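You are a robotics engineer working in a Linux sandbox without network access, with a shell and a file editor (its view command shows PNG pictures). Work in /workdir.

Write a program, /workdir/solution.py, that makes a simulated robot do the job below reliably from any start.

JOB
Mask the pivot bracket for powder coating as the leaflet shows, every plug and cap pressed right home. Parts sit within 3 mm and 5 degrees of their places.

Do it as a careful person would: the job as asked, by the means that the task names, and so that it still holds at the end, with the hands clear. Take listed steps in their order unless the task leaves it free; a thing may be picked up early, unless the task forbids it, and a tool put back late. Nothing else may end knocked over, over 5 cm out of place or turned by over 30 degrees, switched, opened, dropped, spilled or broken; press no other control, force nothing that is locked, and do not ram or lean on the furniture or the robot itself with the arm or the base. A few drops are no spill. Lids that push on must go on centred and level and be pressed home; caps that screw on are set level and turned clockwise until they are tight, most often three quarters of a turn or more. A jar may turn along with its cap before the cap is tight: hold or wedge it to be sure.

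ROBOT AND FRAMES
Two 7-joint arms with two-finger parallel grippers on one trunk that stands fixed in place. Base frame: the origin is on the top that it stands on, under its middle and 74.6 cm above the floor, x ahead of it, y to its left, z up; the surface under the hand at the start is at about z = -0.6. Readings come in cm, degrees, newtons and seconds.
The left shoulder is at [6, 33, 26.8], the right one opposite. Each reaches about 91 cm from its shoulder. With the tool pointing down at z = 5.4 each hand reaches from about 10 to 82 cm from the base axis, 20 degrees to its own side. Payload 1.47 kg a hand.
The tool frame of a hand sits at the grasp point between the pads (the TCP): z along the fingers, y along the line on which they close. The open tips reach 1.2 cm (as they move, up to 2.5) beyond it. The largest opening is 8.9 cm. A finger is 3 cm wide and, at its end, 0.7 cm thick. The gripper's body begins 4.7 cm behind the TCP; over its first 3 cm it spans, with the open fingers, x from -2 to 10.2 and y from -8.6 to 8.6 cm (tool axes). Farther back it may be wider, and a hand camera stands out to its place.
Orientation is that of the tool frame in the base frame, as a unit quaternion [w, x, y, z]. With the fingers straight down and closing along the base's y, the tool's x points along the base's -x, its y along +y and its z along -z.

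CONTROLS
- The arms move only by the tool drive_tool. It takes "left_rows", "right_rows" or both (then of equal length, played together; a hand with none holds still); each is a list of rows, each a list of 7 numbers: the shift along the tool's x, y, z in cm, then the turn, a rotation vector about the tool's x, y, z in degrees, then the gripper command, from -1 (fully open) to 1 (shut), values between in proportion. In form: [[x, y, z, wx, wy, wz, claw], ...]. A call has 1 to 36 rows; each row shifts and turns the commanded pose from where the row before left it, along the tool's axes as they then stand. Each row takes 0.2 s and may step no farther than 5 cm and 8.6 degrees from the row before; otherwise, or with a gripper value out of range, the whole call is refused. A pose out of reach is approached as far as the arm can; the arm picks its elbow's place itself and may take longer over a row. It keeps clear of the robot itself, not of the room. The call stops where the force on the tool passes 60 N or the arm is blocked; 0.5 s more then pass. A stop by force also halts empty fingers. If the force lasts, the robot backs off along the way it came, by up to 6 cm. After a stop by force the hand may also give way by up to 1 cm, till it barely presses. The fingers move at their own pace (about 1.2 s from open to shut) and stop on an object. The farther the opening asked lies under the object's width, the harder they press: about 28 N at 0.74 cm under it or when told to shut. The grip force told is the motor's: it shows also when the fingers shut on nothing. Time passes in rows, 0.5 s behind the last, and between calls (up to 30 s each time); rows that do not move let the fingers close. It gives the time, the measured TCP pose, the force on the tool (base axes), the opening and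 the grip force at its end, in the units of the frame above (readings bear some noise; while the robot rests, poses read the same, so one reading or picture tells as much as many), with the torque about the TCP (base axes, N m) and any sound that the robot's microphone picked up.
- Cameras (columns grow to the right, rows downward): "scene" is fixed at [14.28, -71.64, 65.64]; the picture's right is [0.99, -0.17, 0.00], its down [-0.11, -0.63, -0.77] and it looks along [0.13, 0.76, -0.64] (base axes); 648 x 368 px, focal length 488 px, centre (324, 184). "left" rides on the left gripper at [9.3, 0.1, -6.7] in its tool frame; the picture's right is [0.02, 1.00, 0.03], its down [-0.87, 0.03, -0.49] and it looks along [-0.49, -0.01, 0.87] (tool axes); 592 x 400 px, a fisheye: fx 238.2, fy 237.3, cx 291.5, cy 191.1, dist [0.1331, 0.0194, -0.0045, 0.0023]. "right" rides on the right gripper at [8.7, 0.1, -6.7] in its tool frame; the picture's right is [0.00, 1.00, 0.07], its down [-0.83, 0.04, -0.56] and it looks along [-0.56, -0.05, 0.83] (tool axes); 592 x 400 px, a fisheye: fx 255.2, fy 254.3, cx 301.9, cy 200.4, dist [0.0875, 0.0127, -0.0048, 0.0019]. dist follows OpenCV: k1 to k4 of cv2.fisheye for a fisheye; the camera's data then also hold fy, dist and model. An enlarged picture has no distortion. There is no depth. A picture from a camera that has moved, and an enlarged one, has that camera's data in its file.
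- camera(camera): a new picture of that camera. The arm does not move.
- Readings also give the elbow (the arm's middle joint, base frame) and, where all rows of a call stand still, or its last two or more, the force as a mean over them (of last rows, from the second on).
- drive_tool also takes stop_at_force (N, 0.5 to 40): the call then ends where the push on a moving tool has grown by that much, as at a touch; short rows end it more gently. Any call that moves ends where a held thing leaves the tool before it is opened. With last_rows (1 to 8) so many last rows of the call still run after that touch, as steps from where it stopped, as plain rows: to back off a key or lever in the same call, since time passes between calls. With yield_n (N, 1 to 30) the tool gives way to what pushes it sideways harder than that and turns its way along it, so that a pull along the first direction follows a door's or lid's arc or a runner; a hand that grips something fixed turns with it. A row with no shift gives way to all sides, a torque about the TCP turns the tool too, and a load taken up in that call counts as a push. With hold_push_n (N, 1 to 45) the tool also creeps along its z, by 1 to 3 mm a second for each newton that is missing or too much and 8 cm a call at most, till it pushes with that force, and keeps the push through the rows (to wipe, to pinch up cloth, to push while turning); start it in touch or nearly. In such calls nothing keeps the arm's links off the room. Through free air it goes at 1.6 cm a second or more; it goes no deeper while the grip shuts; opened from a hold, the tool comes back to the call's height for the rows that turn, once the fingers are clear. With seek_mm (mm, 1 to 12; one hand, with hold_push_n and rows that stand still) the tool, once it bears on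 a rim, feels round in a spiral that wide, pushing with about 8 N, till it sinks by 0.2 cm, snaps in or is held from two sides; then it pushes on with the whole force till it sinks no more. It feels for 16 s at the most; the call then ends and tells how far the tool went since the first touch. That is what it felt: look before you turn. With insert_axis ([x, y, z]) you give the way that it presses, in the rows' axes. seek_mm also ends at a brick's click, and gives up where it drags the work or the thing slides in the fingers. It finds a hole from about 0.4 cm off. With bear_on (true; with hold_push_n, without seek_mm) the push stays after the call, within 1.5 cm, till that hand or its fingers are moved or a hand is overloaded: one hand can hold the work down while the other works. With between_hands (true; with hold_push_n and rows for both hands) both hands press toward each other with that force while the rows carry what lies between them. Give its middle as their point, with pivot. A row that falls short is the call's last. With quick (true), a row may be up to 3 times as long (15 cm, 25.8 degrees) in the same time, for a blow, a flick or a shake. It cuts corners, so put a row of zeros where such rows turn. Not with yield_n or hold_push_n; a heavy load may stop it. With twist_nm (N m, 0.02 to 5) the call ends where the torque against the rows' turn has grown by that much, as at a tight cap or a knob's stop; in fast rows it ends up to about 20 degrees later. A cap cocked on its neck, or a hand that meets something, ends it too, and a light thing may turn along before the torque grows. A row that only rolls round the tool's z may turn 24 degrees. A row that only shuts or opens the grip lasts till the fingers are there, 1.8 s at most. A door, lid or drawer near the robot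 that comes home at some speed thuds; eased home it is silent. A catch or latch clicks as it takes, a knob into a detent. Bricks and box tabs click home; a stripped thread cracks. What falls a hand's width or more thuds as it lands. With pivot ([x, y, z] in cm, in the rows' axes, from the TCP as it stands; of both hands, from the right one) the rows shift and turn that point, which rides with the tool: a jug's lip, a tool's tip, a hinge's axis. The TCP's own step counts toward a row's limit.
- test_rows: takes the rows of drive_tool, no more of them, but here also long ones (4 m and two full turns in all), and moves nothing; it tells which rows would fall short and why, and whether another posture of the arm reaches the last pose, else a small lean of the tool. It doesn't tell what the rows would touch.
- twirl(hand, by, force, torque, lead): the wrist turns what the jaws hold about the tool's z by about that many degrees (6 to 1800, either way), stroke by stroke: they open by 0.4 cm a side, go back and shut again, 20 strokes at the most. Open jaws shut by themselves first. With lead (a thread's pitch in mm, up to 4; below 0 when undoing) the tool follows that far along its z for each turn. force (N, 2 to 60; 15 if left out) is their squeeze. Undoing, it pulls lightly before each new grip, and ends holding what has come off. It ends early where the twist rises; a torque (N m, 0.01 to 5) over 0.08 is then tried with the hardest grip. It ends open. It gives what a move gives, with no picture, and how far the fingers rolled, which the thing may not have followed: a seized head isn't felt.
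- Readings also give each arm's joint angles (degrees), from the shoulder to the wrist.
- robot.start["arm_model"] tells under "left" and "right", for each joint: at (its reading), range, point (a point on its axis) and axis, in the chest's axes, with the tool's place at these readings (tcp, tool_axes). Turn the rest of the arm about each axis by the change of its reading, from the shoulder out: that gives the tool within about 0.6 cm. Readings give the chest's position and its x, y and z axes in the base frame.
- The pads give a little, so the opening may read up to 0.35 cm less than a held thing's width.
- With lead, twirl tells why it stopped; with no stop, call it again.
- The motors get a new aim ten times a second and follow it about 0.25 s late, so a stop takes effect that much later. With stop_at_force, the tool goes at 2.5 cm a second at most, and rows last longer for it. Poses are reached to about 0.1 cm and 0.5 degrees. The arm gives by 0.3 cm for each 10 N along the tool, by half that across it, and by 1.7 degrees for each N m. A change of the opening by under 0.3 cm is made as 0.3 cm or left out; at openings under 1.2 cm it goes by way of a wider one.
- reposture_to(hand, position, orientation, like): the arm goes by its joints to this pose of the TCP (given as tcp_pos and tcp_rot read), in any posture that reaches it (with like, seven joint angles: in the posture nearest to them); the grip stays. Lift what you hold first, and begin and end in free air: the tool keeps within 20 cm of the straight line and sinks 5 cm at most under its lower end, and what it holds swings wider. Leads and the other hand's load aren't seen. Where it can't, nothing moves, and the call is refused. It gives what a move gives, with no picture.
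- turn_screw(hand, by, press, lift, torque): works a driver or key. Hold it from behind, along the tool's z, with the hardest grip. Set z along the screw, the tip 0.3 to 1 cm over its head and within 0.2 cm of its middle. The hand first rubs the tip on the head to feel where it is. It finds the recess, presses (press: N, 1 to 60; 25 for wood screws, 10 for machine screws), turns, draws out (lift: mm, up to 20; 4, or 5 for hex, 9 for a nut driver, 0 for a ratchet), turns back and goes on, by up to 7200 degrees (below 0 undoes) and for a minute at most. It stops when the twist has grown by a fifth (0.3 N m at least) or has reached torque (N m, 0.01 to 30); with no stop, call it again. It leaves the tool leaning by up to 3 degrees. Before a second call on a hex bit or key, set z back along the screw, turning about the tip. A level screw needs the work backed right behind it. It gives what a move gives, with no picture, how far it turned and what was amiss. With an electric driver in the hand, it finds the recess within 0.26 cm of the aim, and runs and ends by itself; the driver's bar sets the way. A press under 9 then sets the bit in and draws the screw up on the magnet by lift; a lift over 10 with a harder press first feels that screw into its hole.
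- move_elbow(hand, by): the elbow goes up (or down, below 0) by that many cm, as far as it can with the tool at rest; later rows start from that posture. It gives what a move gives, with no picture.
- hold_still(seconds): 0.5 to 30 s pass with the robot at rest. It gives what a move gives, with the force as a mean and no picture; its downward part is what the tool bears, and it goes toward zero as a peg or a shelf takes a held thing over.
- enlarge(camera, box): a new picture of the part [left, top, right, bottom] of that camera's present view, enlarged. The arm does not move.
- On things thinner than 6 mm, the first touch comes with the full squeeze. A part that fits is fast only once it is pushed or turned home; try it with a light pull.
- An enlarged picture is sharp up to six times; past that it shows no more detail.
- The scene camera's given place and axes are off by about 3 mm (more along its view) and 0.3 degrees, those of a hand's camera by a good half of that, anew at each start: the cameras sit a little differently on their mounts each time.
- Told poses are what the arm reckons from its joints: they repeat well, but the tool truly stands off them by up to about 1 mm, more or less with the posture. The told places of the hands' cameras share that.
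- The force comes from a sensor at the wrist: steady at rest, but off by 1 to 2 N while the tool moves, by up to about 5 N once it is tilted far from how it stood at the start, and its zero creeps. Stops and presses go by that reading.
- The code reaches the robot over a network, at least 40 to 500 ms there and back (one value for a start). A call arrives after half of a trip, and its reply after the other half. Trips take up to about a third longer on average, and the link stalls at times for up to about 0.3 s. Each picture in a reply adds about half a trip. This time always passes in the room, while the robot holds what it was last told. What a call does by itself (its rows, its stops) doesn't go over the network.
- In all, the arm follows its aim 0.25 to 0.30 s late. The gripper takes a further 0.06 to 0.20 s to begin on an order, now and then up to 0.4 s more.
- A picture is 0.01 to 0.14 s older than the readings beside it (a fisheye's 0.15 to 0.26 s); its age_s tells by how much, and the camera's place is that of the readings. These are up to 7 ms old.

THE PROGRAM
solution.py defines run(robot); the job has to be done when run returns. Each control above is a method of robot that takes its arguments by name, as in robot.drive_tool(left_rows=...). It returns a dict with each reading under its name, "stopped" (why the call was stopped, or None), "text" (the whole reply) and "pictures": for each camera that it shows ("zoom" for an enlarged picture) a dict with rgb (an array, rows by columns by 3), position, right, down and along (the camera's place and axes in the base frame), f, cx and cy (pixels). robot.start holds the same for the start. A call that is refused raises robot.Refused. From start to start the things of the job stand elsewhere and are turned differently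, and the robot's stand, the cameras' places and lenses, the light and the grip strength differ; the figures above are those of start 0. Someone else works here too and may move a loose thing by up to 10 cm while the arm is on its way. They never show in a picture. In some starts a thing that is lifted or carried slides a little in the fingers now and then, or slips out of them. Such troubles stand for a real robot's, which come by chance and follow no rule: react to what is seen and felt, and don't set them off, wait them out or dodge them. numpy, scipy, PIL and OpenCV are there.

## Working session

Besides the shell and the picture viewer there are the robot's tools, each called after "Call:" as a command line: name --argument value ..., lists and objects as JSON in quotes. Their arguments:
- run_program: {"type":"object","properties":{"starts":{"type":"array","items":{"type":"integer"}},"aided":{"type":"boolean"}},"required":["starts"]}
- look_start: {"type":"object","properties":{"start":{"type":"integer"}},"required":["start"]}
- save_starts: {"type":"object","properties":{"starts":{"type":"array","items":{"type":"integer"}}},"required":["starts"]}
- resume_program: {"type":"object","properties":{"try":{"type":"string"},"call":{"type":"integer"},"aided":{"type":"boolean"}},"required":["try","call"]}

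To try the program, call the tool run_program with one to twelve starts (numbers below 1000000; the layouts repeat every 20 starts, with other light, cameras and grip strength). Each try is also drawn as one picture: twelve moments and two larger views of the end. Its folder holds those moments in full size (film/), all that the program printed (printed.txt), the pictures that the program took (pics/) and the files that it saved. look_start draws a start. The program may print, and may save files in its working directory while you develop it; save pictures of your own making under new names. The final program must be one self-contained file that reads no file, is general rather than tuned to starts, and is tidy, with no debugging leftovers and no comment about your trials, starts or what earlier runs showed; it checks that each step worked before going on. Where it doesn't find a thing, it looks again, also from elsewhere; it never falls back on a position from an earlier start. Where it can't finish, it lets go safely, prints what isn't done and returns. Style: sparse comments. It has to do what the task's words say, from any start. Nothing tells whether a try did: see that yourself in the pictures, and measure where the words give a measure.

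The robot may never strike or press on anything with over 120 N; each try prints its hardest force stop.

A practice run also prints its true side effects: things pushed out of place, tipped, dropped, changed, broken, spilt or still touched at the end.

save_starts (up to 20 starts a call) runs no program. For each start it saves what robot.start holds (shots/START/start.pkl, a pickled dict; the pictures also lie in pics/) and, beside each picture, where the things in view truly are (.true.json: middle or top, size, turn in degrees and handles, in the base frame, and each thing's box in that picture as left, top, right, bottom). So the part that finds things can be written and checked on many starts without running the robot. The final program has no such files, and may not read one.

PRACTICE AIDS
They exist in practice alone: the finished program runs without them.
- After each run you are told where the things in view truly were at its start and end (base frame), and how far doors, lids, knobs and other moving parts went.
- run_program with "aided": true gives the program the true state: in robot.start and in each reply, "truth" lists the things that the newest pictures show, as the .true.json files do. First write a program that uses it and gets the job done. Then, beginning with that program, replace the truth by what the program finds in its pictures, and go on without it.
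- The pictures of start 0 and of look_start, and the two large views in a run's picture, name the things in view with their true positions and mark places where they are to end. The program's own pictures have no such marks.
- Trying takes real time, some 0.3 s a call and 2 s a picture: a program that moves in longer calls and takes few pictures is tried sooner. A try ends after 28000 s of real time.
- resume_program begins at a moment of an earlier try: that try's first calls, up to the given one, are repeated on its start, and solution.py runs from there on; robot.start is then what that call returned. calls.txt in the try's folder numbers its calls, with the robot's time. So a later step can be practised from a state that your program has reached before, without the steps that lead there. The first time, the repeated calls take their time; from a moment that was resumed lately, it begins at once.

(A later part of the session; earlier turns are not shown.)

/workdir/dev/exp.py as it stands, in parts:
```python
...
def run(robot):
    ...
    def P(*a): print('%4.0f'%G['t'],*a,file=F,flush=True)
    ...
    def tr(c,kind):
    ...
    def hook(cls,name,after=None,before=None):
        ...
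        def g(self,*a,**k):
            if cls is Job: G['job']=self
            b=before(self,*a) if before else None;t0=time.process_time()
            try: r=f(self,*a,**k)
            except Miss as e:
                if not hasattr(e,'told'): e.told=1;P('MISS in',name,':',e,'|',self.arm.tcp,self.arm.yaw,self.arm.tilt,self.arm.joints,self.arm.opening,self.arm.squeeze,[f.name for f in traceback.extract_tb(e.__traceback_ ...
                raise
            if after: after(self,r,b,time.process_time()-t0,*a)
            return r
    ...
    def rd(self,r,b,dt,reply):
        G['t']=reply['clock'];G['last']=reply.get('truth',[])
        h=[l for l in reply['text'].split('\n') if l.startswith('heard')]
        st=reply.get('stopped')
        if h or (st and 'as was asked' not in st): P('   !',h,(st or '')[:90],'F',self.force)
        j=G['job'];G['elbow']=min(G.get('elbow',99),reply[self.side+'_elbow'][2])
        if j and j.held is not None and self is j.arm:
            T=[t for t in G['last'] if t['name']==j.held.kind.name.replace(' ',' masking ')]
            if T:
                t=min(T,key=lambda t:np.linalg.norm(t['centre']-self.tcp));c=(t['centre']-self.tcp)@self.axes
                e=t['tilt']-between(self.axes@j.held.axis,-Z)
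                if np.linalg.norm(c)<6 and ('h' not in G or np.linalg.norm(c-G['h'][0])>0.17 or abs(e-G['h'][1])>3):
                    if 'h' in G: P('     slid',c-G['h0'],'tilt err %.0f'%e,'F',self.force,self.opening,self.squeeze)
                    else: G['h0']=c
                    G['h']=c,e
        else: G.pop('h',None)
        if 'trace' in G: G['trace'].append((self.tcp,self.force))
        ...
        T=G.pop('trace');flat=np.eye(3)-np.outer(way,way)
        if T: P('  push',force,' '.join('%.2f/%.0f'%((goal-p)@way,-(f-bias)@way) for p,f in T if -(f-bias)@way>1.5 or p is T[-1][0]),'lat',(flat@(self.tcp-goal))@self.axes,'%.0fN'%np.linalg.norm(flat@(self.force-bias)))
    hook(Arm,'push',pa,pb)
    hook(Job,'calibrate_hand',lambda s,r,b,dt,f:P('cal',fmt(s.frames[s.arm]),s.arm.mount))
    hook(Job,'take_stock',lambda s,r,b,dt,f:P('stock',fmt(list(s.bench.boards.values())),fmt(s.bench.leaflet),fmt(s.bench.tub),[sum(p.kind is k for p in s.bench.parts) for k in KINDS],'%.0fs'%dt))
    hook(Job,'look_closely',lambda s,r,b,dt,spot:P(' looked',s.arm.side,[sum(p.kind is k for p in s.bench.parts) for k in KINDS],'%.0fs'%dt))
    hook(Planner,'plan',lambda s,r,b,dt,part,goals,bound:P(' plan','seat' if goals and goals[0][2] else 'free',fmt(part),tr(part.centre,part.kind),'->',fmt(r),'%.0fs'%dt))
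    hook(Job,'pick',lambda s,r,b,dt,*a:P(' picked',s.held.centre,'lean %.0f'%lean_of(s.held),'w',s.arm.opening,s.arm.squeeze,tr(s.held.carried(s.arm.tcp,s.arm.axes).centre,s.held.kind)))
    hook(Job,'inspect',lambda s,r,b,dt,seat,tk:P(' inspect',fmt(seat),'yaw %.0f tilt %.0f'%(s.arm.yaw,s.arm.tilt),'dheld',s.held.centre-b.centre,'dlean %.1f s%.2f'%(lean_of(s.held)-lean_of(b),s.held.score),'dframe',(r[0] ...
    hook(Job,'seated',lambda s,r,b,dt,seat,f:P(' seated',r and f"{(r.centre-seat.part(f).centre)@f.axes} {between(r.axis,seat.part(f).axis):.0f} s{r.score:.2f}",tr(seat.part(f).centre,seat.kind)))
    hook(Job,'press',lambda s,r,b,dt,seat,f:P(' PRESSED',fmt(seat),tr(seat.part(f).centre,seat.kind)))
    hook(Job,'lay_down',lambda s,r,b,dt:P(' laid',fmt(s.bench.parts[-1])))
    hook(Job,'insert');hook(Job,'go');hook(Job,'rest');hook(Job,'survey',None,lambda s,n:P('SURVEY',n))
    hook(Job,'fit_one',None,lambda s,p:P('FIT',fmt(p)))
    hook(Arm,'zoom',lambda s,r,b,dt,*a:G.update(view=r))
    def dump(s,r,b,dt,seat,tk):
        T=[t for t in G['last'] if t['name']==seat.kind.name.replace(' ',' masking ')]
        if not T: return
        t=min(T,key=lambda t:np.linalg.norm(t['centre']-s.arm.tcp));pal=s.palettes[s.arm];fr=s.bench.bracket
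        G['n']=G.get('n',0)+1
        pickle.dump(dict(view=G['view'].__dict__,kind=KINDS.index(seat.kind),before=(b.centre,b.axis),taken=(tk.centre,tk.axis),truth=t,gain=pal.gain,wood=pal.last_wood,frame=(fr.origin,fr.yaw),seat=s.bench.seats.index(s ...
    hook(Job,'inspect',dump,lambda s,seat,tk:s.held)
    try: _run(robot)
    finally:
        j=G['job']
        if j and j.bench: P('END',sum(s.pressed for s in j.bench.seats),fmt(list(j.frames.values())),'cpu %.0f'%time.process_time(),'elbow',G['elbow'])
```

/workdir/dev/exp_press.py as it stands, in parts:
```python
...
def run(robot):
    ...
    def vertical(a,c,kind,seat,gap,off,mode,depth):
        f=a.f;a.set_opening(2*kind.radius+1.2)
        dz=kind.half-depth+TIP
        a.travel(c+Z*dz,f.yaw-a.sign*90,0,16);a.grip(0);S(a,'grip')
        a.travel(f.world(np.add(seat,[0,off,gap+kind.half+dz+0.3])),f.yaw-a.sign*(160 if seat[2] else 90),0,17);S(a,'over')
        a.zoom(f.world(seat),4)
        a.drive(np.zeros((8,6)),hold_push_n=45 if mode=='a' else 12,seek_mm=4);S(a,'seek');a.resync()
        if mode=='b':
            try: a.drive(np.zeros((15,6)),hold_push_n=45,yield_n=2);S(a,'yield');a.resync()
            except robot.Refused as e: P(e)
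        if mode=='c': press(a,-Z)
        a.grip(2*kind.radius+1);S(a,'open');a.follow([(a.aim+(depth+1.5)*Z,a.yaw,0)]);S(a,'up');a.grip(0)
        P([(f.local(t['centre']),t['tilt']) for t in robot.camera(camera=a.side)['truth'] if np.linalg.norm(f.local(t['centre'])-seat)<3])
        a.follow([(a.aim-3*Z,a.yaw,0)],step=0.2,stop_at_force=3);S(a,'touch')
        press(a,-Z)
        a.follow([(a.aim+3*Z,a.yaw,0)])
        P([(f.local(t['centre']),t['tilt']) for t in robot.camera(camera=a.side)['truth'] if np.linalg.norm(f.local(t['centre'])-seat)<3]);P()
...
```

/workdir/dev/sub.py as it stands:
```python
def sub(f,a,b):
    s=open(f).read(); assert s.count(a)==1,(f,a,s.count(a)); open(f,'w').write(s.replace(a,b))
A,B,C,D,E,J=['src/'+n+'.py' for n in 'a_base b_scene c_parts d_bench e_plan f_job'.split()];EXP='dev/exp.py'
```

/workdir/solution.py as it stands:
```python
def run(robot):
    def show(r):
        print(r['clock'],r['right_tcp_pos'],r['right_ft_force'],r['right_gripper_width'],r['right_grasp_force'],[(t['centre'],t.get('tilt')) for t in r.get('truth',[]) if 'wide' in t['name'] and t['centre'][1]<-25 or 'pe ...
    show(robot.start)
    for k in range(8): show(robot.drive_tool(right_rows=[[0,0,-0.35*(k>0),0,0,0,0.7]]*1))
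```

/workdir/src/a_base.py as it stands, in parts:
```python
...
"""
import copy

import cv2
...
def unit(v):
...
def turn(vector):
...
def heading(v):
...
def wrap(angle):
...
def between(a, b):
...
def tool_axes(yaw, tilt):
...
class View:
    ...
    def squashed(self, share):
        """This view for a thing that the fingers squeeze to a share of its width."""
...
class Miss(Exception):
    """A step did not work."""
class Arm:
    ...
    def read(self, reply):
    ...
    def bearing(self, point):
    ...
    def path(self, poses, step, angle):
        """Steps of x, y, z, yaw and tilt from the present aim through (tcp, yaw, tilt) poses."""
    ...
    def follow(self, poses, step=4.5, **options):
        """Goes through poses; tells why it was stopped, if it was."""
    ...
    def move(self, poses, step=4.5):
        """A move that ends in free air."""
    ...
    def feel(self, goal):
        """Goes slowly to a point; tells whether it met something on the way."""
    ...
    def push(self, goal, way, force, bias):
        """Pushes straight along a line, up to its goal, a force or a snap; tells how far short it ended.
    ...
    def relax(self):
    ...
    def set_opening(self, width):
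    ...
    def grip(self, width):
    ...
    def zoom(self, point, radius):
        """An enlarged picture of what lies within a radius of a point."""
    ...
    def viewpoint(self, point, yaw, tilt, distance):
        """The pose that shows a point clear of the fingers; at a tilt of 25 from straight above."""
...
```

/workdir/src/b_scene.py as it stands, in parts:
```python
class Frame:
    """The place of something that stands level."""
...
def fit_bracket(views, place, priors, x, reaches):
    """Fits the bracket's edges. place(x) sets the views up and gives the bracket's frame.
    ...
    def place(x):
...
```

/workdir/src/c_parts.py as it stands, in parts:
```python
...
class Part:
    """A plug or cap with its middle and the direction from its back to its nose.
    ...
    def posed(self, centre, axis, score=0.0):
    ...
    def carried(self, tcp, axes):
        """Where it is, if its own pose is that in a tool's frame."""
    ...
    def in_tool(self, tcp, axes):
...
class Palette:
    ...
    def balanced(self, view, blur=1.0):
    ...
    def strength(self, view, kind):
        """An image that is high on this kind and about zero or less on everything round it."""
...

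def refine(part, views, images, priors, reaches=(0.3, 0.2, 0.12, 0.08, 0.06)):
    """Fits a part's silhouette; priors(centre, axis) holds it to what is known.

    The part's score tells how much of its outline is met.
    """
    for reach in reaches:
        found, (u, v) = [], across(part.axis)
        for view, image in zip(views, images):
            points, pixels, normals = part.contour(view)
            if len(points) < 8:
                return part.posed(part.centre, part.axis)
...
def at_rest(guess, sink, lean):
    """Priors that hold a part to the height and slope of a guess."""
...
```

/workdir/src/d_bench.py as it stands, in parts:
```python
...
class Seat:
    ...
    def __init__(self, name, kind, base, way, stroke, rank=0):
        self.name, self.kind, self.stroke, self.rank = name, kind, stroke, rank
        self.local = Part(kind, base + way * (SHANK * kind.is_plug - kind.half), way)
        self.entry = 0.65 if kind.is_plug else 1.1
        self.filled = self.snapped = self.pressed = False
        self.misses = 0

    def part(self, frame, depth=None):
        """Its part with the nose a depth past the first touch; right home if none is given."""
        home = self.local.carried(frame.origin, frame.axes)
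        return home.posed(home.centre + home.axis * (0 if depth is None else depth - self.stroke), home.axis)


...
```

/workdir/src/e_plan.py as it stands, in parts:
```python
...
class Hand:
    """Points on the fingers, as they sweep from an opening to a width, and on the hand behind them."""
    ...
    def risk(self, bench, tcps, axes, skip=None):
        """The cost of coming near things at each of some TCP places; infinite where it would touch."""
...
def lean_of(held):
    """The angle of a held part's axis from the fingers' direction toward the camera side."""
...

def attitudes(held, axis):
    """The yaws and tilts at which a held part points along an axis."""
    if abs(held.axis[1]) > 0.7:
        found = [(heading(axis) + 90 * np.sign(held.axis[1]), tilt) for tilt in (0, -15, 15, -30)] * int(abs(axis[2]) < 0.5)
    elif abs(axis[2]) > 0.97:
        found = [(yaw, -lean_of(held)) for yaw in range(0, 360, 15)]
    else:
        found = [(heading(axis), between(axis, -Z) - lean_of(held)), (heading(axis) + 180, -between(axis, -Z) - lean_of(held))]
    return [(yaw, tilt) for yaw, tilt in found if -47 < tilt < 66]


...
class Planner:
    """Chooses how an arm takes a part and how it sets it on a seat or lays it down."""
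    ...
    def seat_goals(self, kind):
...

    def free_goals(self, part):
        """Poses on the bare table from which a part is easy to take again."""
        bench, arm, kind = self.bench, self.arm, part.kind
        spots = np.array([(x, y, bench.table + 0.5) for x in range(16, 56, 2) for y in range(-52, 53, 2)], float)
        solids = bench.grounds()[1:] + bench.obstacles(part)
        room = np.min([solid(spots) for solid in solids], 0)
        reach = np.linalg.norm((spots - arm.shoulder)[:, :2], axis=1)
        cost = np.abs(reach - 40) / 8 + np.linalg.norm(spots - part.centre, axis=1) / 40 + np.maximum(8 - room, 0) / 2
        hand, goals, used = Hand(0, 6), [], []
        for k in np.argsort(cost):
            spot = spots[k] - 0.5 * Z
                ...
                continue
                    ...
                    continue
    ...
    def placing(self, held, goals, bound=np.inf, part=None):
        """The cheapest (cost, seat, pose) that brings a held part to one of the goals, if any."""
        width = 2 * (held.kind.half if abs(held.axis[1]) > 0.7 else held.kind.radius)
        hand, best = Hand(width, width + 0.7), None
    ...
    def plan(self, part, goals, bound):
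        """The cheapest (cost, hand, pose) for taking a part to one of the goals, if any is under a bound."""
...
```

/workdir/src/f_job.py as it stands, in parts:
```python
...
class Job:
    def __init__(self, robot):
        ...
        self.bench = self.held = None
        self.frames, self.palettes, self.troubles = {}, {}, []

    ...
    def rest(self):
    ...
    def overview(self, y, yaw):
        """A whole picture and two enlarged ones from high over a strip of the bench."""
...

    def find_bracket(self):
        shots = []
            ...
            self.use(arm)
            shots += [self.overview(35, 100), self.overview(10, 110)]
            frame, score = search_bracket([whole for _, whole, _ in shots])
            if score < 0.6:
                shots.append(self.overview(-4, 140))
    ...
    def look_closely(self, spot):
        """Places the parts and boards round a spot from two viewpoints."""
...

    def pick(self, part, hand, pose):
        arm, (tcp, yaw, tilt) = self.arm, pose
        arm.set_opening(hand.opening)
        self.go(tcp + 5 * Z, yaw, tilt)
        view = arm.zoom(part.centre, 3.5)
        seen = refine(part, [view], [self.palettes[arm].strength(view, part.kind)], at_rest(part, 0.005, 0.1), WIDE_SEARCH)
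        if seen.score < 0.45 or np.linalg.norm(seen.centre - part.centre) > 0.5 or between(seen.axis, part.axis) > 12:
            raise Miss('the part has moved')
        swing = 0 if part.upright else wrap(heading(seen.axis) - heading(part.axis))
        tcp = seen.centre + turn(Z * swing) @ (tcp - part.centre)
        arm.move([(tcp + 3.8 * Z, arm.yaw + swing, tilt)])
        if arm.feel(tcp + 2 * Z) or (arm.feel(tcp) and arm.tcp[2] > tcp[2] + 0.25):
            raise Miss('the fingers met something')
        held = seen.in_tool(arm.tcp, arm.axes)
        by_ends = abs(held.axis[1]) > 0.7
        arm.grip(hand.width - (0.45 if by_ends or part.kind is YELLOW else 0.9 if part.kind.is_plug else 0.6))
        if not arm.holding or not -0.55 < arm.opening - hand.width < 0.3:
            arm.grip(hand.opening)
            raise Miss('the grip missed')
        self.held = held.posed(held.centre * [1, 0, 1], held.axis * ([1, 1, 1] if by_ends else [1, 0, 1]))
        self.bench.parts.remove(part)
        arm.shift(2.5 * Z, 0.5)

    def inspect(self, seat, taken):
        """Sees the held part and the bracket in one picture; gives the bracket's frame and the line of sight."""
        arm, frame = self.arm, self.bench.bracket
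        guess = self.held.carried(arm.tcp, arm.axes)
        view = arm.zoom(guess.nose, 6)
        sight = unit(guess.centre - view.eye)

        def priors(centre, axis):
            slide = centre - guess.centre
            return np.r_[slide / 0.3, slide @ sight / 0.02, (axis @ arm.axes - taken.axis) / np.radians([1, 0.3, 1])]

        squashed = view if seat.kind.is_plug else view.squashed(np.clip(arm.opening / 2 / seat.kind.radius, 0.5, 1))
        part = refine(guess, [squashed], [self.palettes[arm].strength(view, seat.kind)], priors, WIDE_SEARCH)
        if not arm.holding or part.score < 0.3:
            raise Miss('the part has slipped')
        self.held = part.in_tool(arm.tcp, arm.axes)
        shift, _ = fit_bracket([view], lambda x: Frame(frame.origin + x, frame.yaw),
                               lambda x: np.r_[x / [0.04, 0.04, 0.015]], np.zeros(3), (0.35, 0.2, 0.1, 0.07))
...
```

```bash
cd /workdir && python3 - <<'EOF'
import sys;sys.path.insert(0,'dev')
from sub import *
s=open(J).read()
i=s.index('    def pick(self');head=s[:i]
tail='''    def pick(self, part, hand, pose):
        arm, (tcp, yaw, tilt) = self.arm, pose
        arm.set_opening(hand.opening)
        self.go(tcp + 5 * Z, yaw, tilt)
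        view = arm.zoom(part.centre, 3.5)
        seen = refine(part, [view], [self.palettes[arm].strength(view, part.kind)], at_rest(part, 0.005, 0.1), WIDE_SEARCH)
        if seen.score < 0.45 or np.linalg.norm(seen.centre - part.centre) > 0.5 or between(seen.axis, part.axis) > 12:
            raise Miss('the part has moved')
        swing = 0 if part.upright else wrap(heading(seen.axis) - heading(part.axis))
        tcp = seen.centre + turn(Z * swing) @ (tcp - part.centre)
        arm.move([(tcp + 3.8 * Z, arm.yaw + swing, tilt)])
        if arm.feel(tcp + 2 * Z) or (arm.feel(tcp) and arm.tcp[2] > tcp[2] + 0.25):
            raise Miss('the fingers met something')
        held = seen.in_tool(arm.tcp, arm.axes)
        arm.grip(hand.width - (0.45 if by_ends(held) or part.kind is YELLOW else 0.9 if part.kind.is_plug else 0.6))
        if not arm.holding or not -0.55 < arm.opening - hand.width < 0.3:
            arm.grip(hand.opening)
            raise Miss('the grip missed')
        self.held = held.posed(held.centre * [1, 0, 1], held.axis * ([1, 1, 1] if by_ends(held) else [1, 0, 1]))
        self.bench.parts.remove(part)
        arm.shift(2.5 * Z, 0.5)
        if not by_ends(held):
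            lifted = self.see_held(arm.zoom(seen.centre + 2.5 * Z, 5), self.held.axis)
            if lifted.score > 0.45 and np.linalg.norm(lifted.nose - self.held.nose) > 0.7:
                self.held = lifted
                raise Miss('the part has slid in the fingers')

    def see_held(self, view, taken_axis):
        """The held part in the tool's frame as a picture shows it, even if it has slid down."""
        arm, kind = self.arm, self.held.kind
        image = self.palettes[arm].purity(view, kind)
        if not kind.is_plug:
            view = view.squashed(np.clip(arm.opening / 2 / kind.radius, 0.5, 1))

        def fit(drop, lean):
            guess = self.held.carried(arm.tcp - drop * Z, arm.axes)
            sight = unit(guess.centre - view.eye)

            def priors(centre, axis):
                slide = centre - guess.centre
                return np.r_[slide / 0.3, slide @ sight / 0.02, (axis @ arm.axes - taken_axis) / np.radians([lean, 0.3, lean])]

            return refine(guess, [view], [image], priors, WIDE_SEARCH).in_tool(arm.tcp, arm.axes)

        part = fit(0, 2.5 if kind.is_plug else 1)
        if part.score < 0.5 or np.linalg.norm(part.centre - self.held.centre) > 0.3:
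            slid = max((fit(drop, 6) for drop in np.arange(0, 2.5, 0.4)), key=lambda p: p.score)
            if slid.score > part.score + 0.15:
                return slid
        return part

    def inspect(self, taken_axis):
        """Sees the held part and the bracket in one picture; gives the bracket's frame and the line of sight."""
        arm, frame = self.arm, self.bench.bracket
        guess = self.held.carried(arm.tcp, arm.axes)
        view = arm.zoom(guess.nose, 6)
        part = self.see_held(view, taken_axis)
        if not arm.holding or part.score < 0.3:
            raise Miss('the part has slipped')
        self.held = part
        shift, _ = fit_bracket([view], lambda x: Frame(frame.origin + x, frame.yaw),
                               lambda x: np.append(x / 0.06, x @ guess.axis / 0.04), np.zeros(3), (0.35, 0.2, 0.1, 0.07))
        return Frame(frame.origin + shift, frame.yaw), unit(guess.centre - view.eye)

    def approach(self):
        """Brings the held part in front of a free seat and gives that seat."""
        for _ in range(2):
            planner = Planner(self.arm, self.bench)
            placed = planner.placing(self.held, planner.seat_goals(self.held.kind))
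            if placed:
                _, seat, (tcp, yaw, tilt) = placed
                self.go(tcp - (HOVER + seat.entry) * seat.part(self.bench.bracket).axis, yaw, tilt)
                return seat
            self.rest()
        raise Miss('no seat can be reached with this grip')

    def insert(self):
        """Starts the held part on a free seat and lets go of it; gives the seat and its frame."""
        arm, taken, kind = self.arm, self.held, self.held.kind
        seat, planned, nudges = self.approach(), taken, list(NUDGES)
        for _ in range(len(NUDGES) + 3):
            frame, sight = self.inspect(taken.axis)
            way = seat.part(frame).axis
            if np.linalg.norm(self.held.centre - taken.centre) > 0.9 or between(self.held.axis, taken.axis) > 15:
                raise Miss('the part has slid in the fingers')
            if between(arm.axes @ self.held.axis, way) > 4 or np.linalg.norm(self.held.nose - planned.nose) > 0.5:
                seat, planned = self.approach(), self.held
                continue
            hover, bias, snaps = (arm.aim, arm.yaw, arm.tilt), arm.force, arm.snaps
            nudge = np.dot(nudges.pop(0), [unit(np.cross(arm.axes[:, 1], way)), arm.axes[:, 1]])
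            goal = seat.part(frame, seat.entry).nose - arm.axes @ self.held.nose + nudge
            short = arm.push(goal, way, TOUCH_FORCE, bias)
            if short < seat.entry - 0.08 or not kind.is_plug:
                short = arm.push(goal, way, ENTRY_FORCE, bias)
            if short < (0.3 if kind.is_plug else 0.5):
                home = goal + (seat.stroke - seat.entry) * way
                hand = Hand(2 * kind.radius, 2 * kind.radius + 0.7)
                if kind is BLUE and arm.snaps == snaps and np.isfinite(hand.risk(self.bench, home[None], arm.axes, seat)[0]):
                    arm.push(arm.tcp + way * ((home - arm.tcp) @ way + 0.25), way, HOME_FORCE - 4, bias)
                arm.relax()
                arm.grip(hand.opening)
                self.held, seat.filled, seat.snapped = None, True, arm.snaps > snaps
                arm.shift(-0.3 * way, 0.5)
                return seat, frame
            if sight @ way > 0.4 and not kind.is_plug:
                # The touch tells what one picture can't: how far from the camera the cap is held.
                self.held.centre += sight @ arm.axes * np.clip((short - seat.entry) / (sight @ way), -0.25, 0.25)
            arm.relax()
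            arm.move([hover], 0.5)
            if not nudges:
                break
        seat.misses += 1
        raise Miss('the part does not go on')

    def seated(self, seat, frame):
        """Whether a part is seen on a seat from where the hand is."""
        view = self.arm.zoom(seat.part(frame).centre, 4)
        image, mouth = self.palettes[self.arm].purity(view, seat.kind), seat.part(frame, 0).nose
        for depth in np.arange(seat.stroke, 0, -0.5):
            guess = seat.part(frame, depth)
            guess = Part(seat.kind, guess.centre, guess.axis, sunk=seat.kind.is_plug)

            def priors(centre, axis):
                return np.r_[np.cross(centre - mouth, axis) / 0.03, (axis - guess.axis) / np.radians(3), centre - guess.centre]

            part = refine(guess, [view], [image], priors)
            if part.score > 0.45 and between(part.axis, guess.axis) < 25:
                return True
        return False

    def press(self, seat, frame):
        """Presses a started part home with the shut fingers and feels how far it stands out."""
        arm, bench = self.arm, self.bench
        home = seat.part(frame)
        way, hand = home.axis, Hand(0, 0)
        seat.presses += 1
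        if home.upright:
            goal = home.at(0) + TIP * Z
            yaws = sorted(arm.bearing(goal) + np.arange(-150, 151, 15), key=lambda yaw: abs(wrap(yaw - frame.yaw + arm.sign * 130)))
            yaw = min(yaws, key=lambda yaw: hand.risk(bench, goal[None], tool_axes(yaw, 0), seat)[0])
        else:
            goal, yaw = home.at(0) + 1.2 * Z - (PAD - 0.1) * way, frame.yaw + 180
        start = goal - (seat.stroke + 0.3) * way
        over = start + (2 if home.upright else 4) * Z
        self.go(over, yaw, 0)
        if arm.opening < 1.9:
            arm.grip(3)
        if not seat.snapped and not self.seated(seat, frame):
            arm.set_opening(3)
            self.go(*arm.viewpoint(home.centre, frame.yaw - arm.sign * 150, 0, 25))
            if not self.seated(seat, frame):
                seat.empty()
                raise Miss('the part is not on its seat')
            self.go(over, yaw, 0)
        arm.grip(0)
        arm.move([(start, arm.yaw, 0)], 1)
        bias, snaps = arm.force, arm.snaps
        if not arm.feel(goal + 0.45 * way):
            seat.empty()
            raise Miss('the part is not on its seat')
        if not seat.snapped or (goal - arm.tcp) @ way > 0.3:
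            arm.push(goal + 0.5 * way, way, HOME_FORCE, bias)
        arm.push(goal + 0.5 * way, way, 12, bias)
        proud = (goal - arm.tcp) @ way
        arm.relax()
        arm.move([(start, arm.yaw, 0)], 1)
        seat.snapped |= arm.snaps > snaps
        seat.pressed = proud < (0.3 if seat.snapped else 0.1 * (seat.presses > 1) - 9 * (seat.presses == 1))
        if not seat.pressed:
            raise Miss('the part stands %.1f mm proud' % (10 * proud))

    def lay_down(self, away_from=None):
        arm = self.arm
        for _ in range(2):
            planner = Planner(arm, self.bench)
            placed = planner.placing(self.held, planner.free_goals(self.held.carried(arm.tcp, arm.axes), away_from))
            if placed:
                tcp, yaw, tilt = placed[2]
                self.go(tcp + 3 * Z, yaw, tilt)
                return self.let_go(tcp - 0.4 * Z)
            self.rest()
        raise Miss('there is no room to lay the part down')

    def let_go(self, lowest):
        """Lowers the held part till it touches and opens the fingers."""
        arm = self.arm
        arm.feel(lowest)
        arm.relax()
        arm.grip(arm.opening + 1.4)
        self.bench.parts.append(self.held.carried(arm.tcp, arm.axes))
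        self.laid.append(self.bench.parts[-1].centre)
        self.held = None
        arm.shift(4 * Z, 1)

    def trouble_at(self, spot, arm=None):
        return sum(np.linalg.norm(spot - where) < 2.5 and arm in (None, who) for where, who in self.troubles)

    def fit_one(self, rough):
        """Takes the part seen at about this place to its seat, or else to a better place."""
        bench, kind, spot = self.bench, rough.kind, rough.centre
        reach = {arm: np.linalg.norm(spot - arm.shoulder) for arm in self.arms}
        self.use(min(self.arms, key=lambda a: (reach[a] > 72, reach[a] - 8 * (a is self.arm) + 25 * self.trouble_at(spot, a))))
        self.troubles.append((spot, self.arm))
        if abs(self.arm.joints[2]) > 75:
            self.rest()
        self.look_closely(spot)
        near = [p for p in bench.parts if p.kind is kind and np.linalg.norm(p.centre - spot) < 6]
        if not near:
            raise Miss('the part is no longer there')
        part = min(near, key=lambda p: np.linalg.norm(p.centre - spot))
        planner = Planner(self.arm, bench)
        direct = planner.plan(part, planner.seat_goals(kind), 12)
        moved_before = any(np.linalg.norm(part.centre - place) < 4 for place in self.laid)
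        if not direct or (direct[0] > 7 and not moved_before):
            in_the_way = sorted(bench.parts, key=lambda p: np.linalg.norm(p.centre - part.centre))
            for other in in_the_way[:1 if direct else 3]:
                if np.linalg.norm(other.centre - part.centre) < 6:
                    detour = planner.plan(other, planner.free_goals(other, part.centre), direct[0] - 1 if direct else 18)
                    if detour:
                        self.pick(other, *detour[1:])
                        return self.lay_down(part.centre)
        if not direct:
            raise Miss('the part cannot be taken from here')
        self.pick(part, *direct[1:])
        self.press(*self.insert())

    def recover(self):
        """Takes the load off the hand, lifts it and lays down what it still holds."""
        arm = self.arm
        for tries_left in (2, 1, 0):
            arm.relax()
            arm.follow([(arm.aim + 4 * Z, arm.yaw, arm.tilt)], 1)
            if self.held and not arm.holding:
                self.bench.parts.append(self.held.posed(np.append(arm.tcp[:2], self.bench.table + 1), X))
                self.held = None
            if not self.held:
                return
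            with contextlib.suppress(Miss):
                if tries_left:
                    self.lay_down()
                else:
                    self.let_go(np.append(arm.tcp[:2], self.bench.table))

    def attempt(self, step, *arguments):
        """Does a step and tells whether it worked."""
        try:
            step(*arguments)
            return True
        except (Miss, self.robot.Refused):
            self.recover()
            return False

    def fit_all(self, kind):
        bench, surveys = self.bench, 0
        seats = [seat for seat in bench.seats if seat.kind is kind]
        for _ in range(14 + 4 * len(seats)):
            started = [seat for seat in seats if seat.filled and not seat.pressed and seat.presses < 4]
            loose = [part for part in bench.parts if part.kind is kind and self.trouble_at(part.centre) < 5]
            if started:
                self.attempt(self.press, started[0], bench.bracket)
            elif all(seat.filled for seat in seats) or (not loose and surveys > 3):
                return
            elif loose:
                part = min(loose, key=lambda p: self.trouble_at(p.centre) - 0.5 * p.upright - p.centre[0] / 200)
                if self.attempt(self.fit_one, part):
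                    self.troubles.pop()
            else:
                self.attempt(self.survey, surveys)
                surveys += 1


def run(robot):
    job = Job(robot)
    if not any(job.attempt(job.find_bracket, round_) for round_ in range(3)):
        print('Not done: the bracket was not found.')
        return
    for kind in KINDS:
        job.fit_all(kind)
    job.attempt(job.rest)
    for seat in job.bench.seats:
        if not seat.pressed:
            print('Not done: a %s has no %s pressed home.' % (seat.name, seat.kind.name))
'''
open(J,'w').write(head+tail)
sub(J,"seat.pressed = proud < (0.3 if seat.snapped else 0.1 * (seat.presses > 1) - 9 * (seat.presses == 1))","seat.pressed = proud < 0.3 if seat.snapped else proud < 0.1 and seat.presses > 1")
sub(J,"self.frames, self.palettes, self.troubles = {}, {}, []","self.frames, self.palettes = {}, {}\n        self.troubles, self.laid = [], []")
sub(J,"def find_bracket(self):","def find_bracket(self, round_):")
sub(J,"self.overview(10, 110)]\n","self.overview(10, 110 + 15 * round_)]\n")
sub(J,"if score < 0.6:","if score < 0.6 or round_:")
sub(A,'import copy\n','import contextlib\nimport copy\n')
sub(C,'''

def refine(part''','''
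    def purity(self, view, kind):
        """Likewise, but as high in the shade as in the light."""
        return 100 * self.strength(view, kind) / self.balanced(view, 0.8).max(-1)


def refine(part''')
sub(D,'''        self.filled = self.snapped = self.pressed = False
        self.misses = 0
''','''        self.misses = 0
        self.empty()

    def empty(self):
        self.filled = self.snapped = self.pressed = False
        self.presses = 0
''')
sub(E,'''def attitudes(held''','''def by_ends(held):
    return abs(held.axis[1]) > 0.7


def attitudes(held''')
sub(E,"    if abs(held.axis[1]) > 0.7:\n        found","    if by_ends(held):\n        found")
sub(E,"held.kind.half if abs(held.axis[1]) > 0.7 else","held.kind.half if by_ends(held) else")
sub(E,"def free_goals(self, part):","def free_goals(self, part, away_from=None):")
sub(E,'''        room = np.min([solid(spots) for solid in solids], 0)
''','''        solids += [] if away_from is None else [rod(away_from - 9 * Z, Z, 9, 2)]
        room = np.min([solid(spots) for solid in solids], 0)
''')
s=open(EXP).read()
a=s.index("    hook(Job,'inspect',lambda");b=s.index("    hook(Job,'press'")
s=s[:a]+'''    hook(Job,'inspect',lambda s,r,b,dt,tk:P(' inspect <','yaw %.0f tilt %.0f'%(s.arm.yaw,s.arm.tilt),'dheld',s.held.centre-b.centre,'dlean %.1f s%.2f'%(lean_of(s.held)-lean_of(b),s.held.score),'dframe',(r[0].origin-s.bench.bracket.origin)@s.arm.axes,'w',s.arm.opening,s.arm.squeeze,tr(s.held.carried(s.arm.tcp,s.arm.axes).centre,s.held.kind)),lambda s,tk:s.held)
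    hook(Job,'seated',lambda s,r,b,dt,seat,f:P(' seated',r,tr(seat.part(f).centre,seat.kind)))
'''+s[b:]
a=s.index("    def dump(");b=s.index("    try: _run")
s=s[:a]+'''    import types,sys
    M=sys.modules['sol']=types.ModuleType('sol')
    for c in (View,Frame,Kind,Part,Palette,Seat,Bench): c.__module__='sol';setattr(M,c.__name__,c)
    def dump(name,*a): pickle.dump(a,open('%s%04d.pkl'%(name,G['t']),'wb'))
    hook(Planner,'plan',lambda s,r,b,dt,part,goals,bound:r is None and not (goals and goals[0][2]) and dump('noplan',s.bench,part,s.arm.side))
'''+s[b:]
s=s.replace("hook(Job,'lay_down',lambda s,r,b,dt:","hook(Job,'let_go',lambda s,r,b,dt,l:").replace("hook(Job,'insert');","hook(Job,'insert');hook(Job,'lay_down');hook(Job,'find_bracket');")
s=s.replace("            if after: after","            except robot.Refused as e:\n                if not hasattr(e,'told'): e.told=1;P('MISS REFUSED',name,e)\n                raise\n            if after: after")
s=s.replace("if 'h' in G: P('     slid'","if 'h' in G: self.squeeze>2 and P('     slid'")
open(EXP,'w').write(s)
EOF
cat src/*.py dev/exp.py > solution.py && python3 -c "import ast;ast.parse(open('solution.py').read())"
```

```text
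(no output)
```

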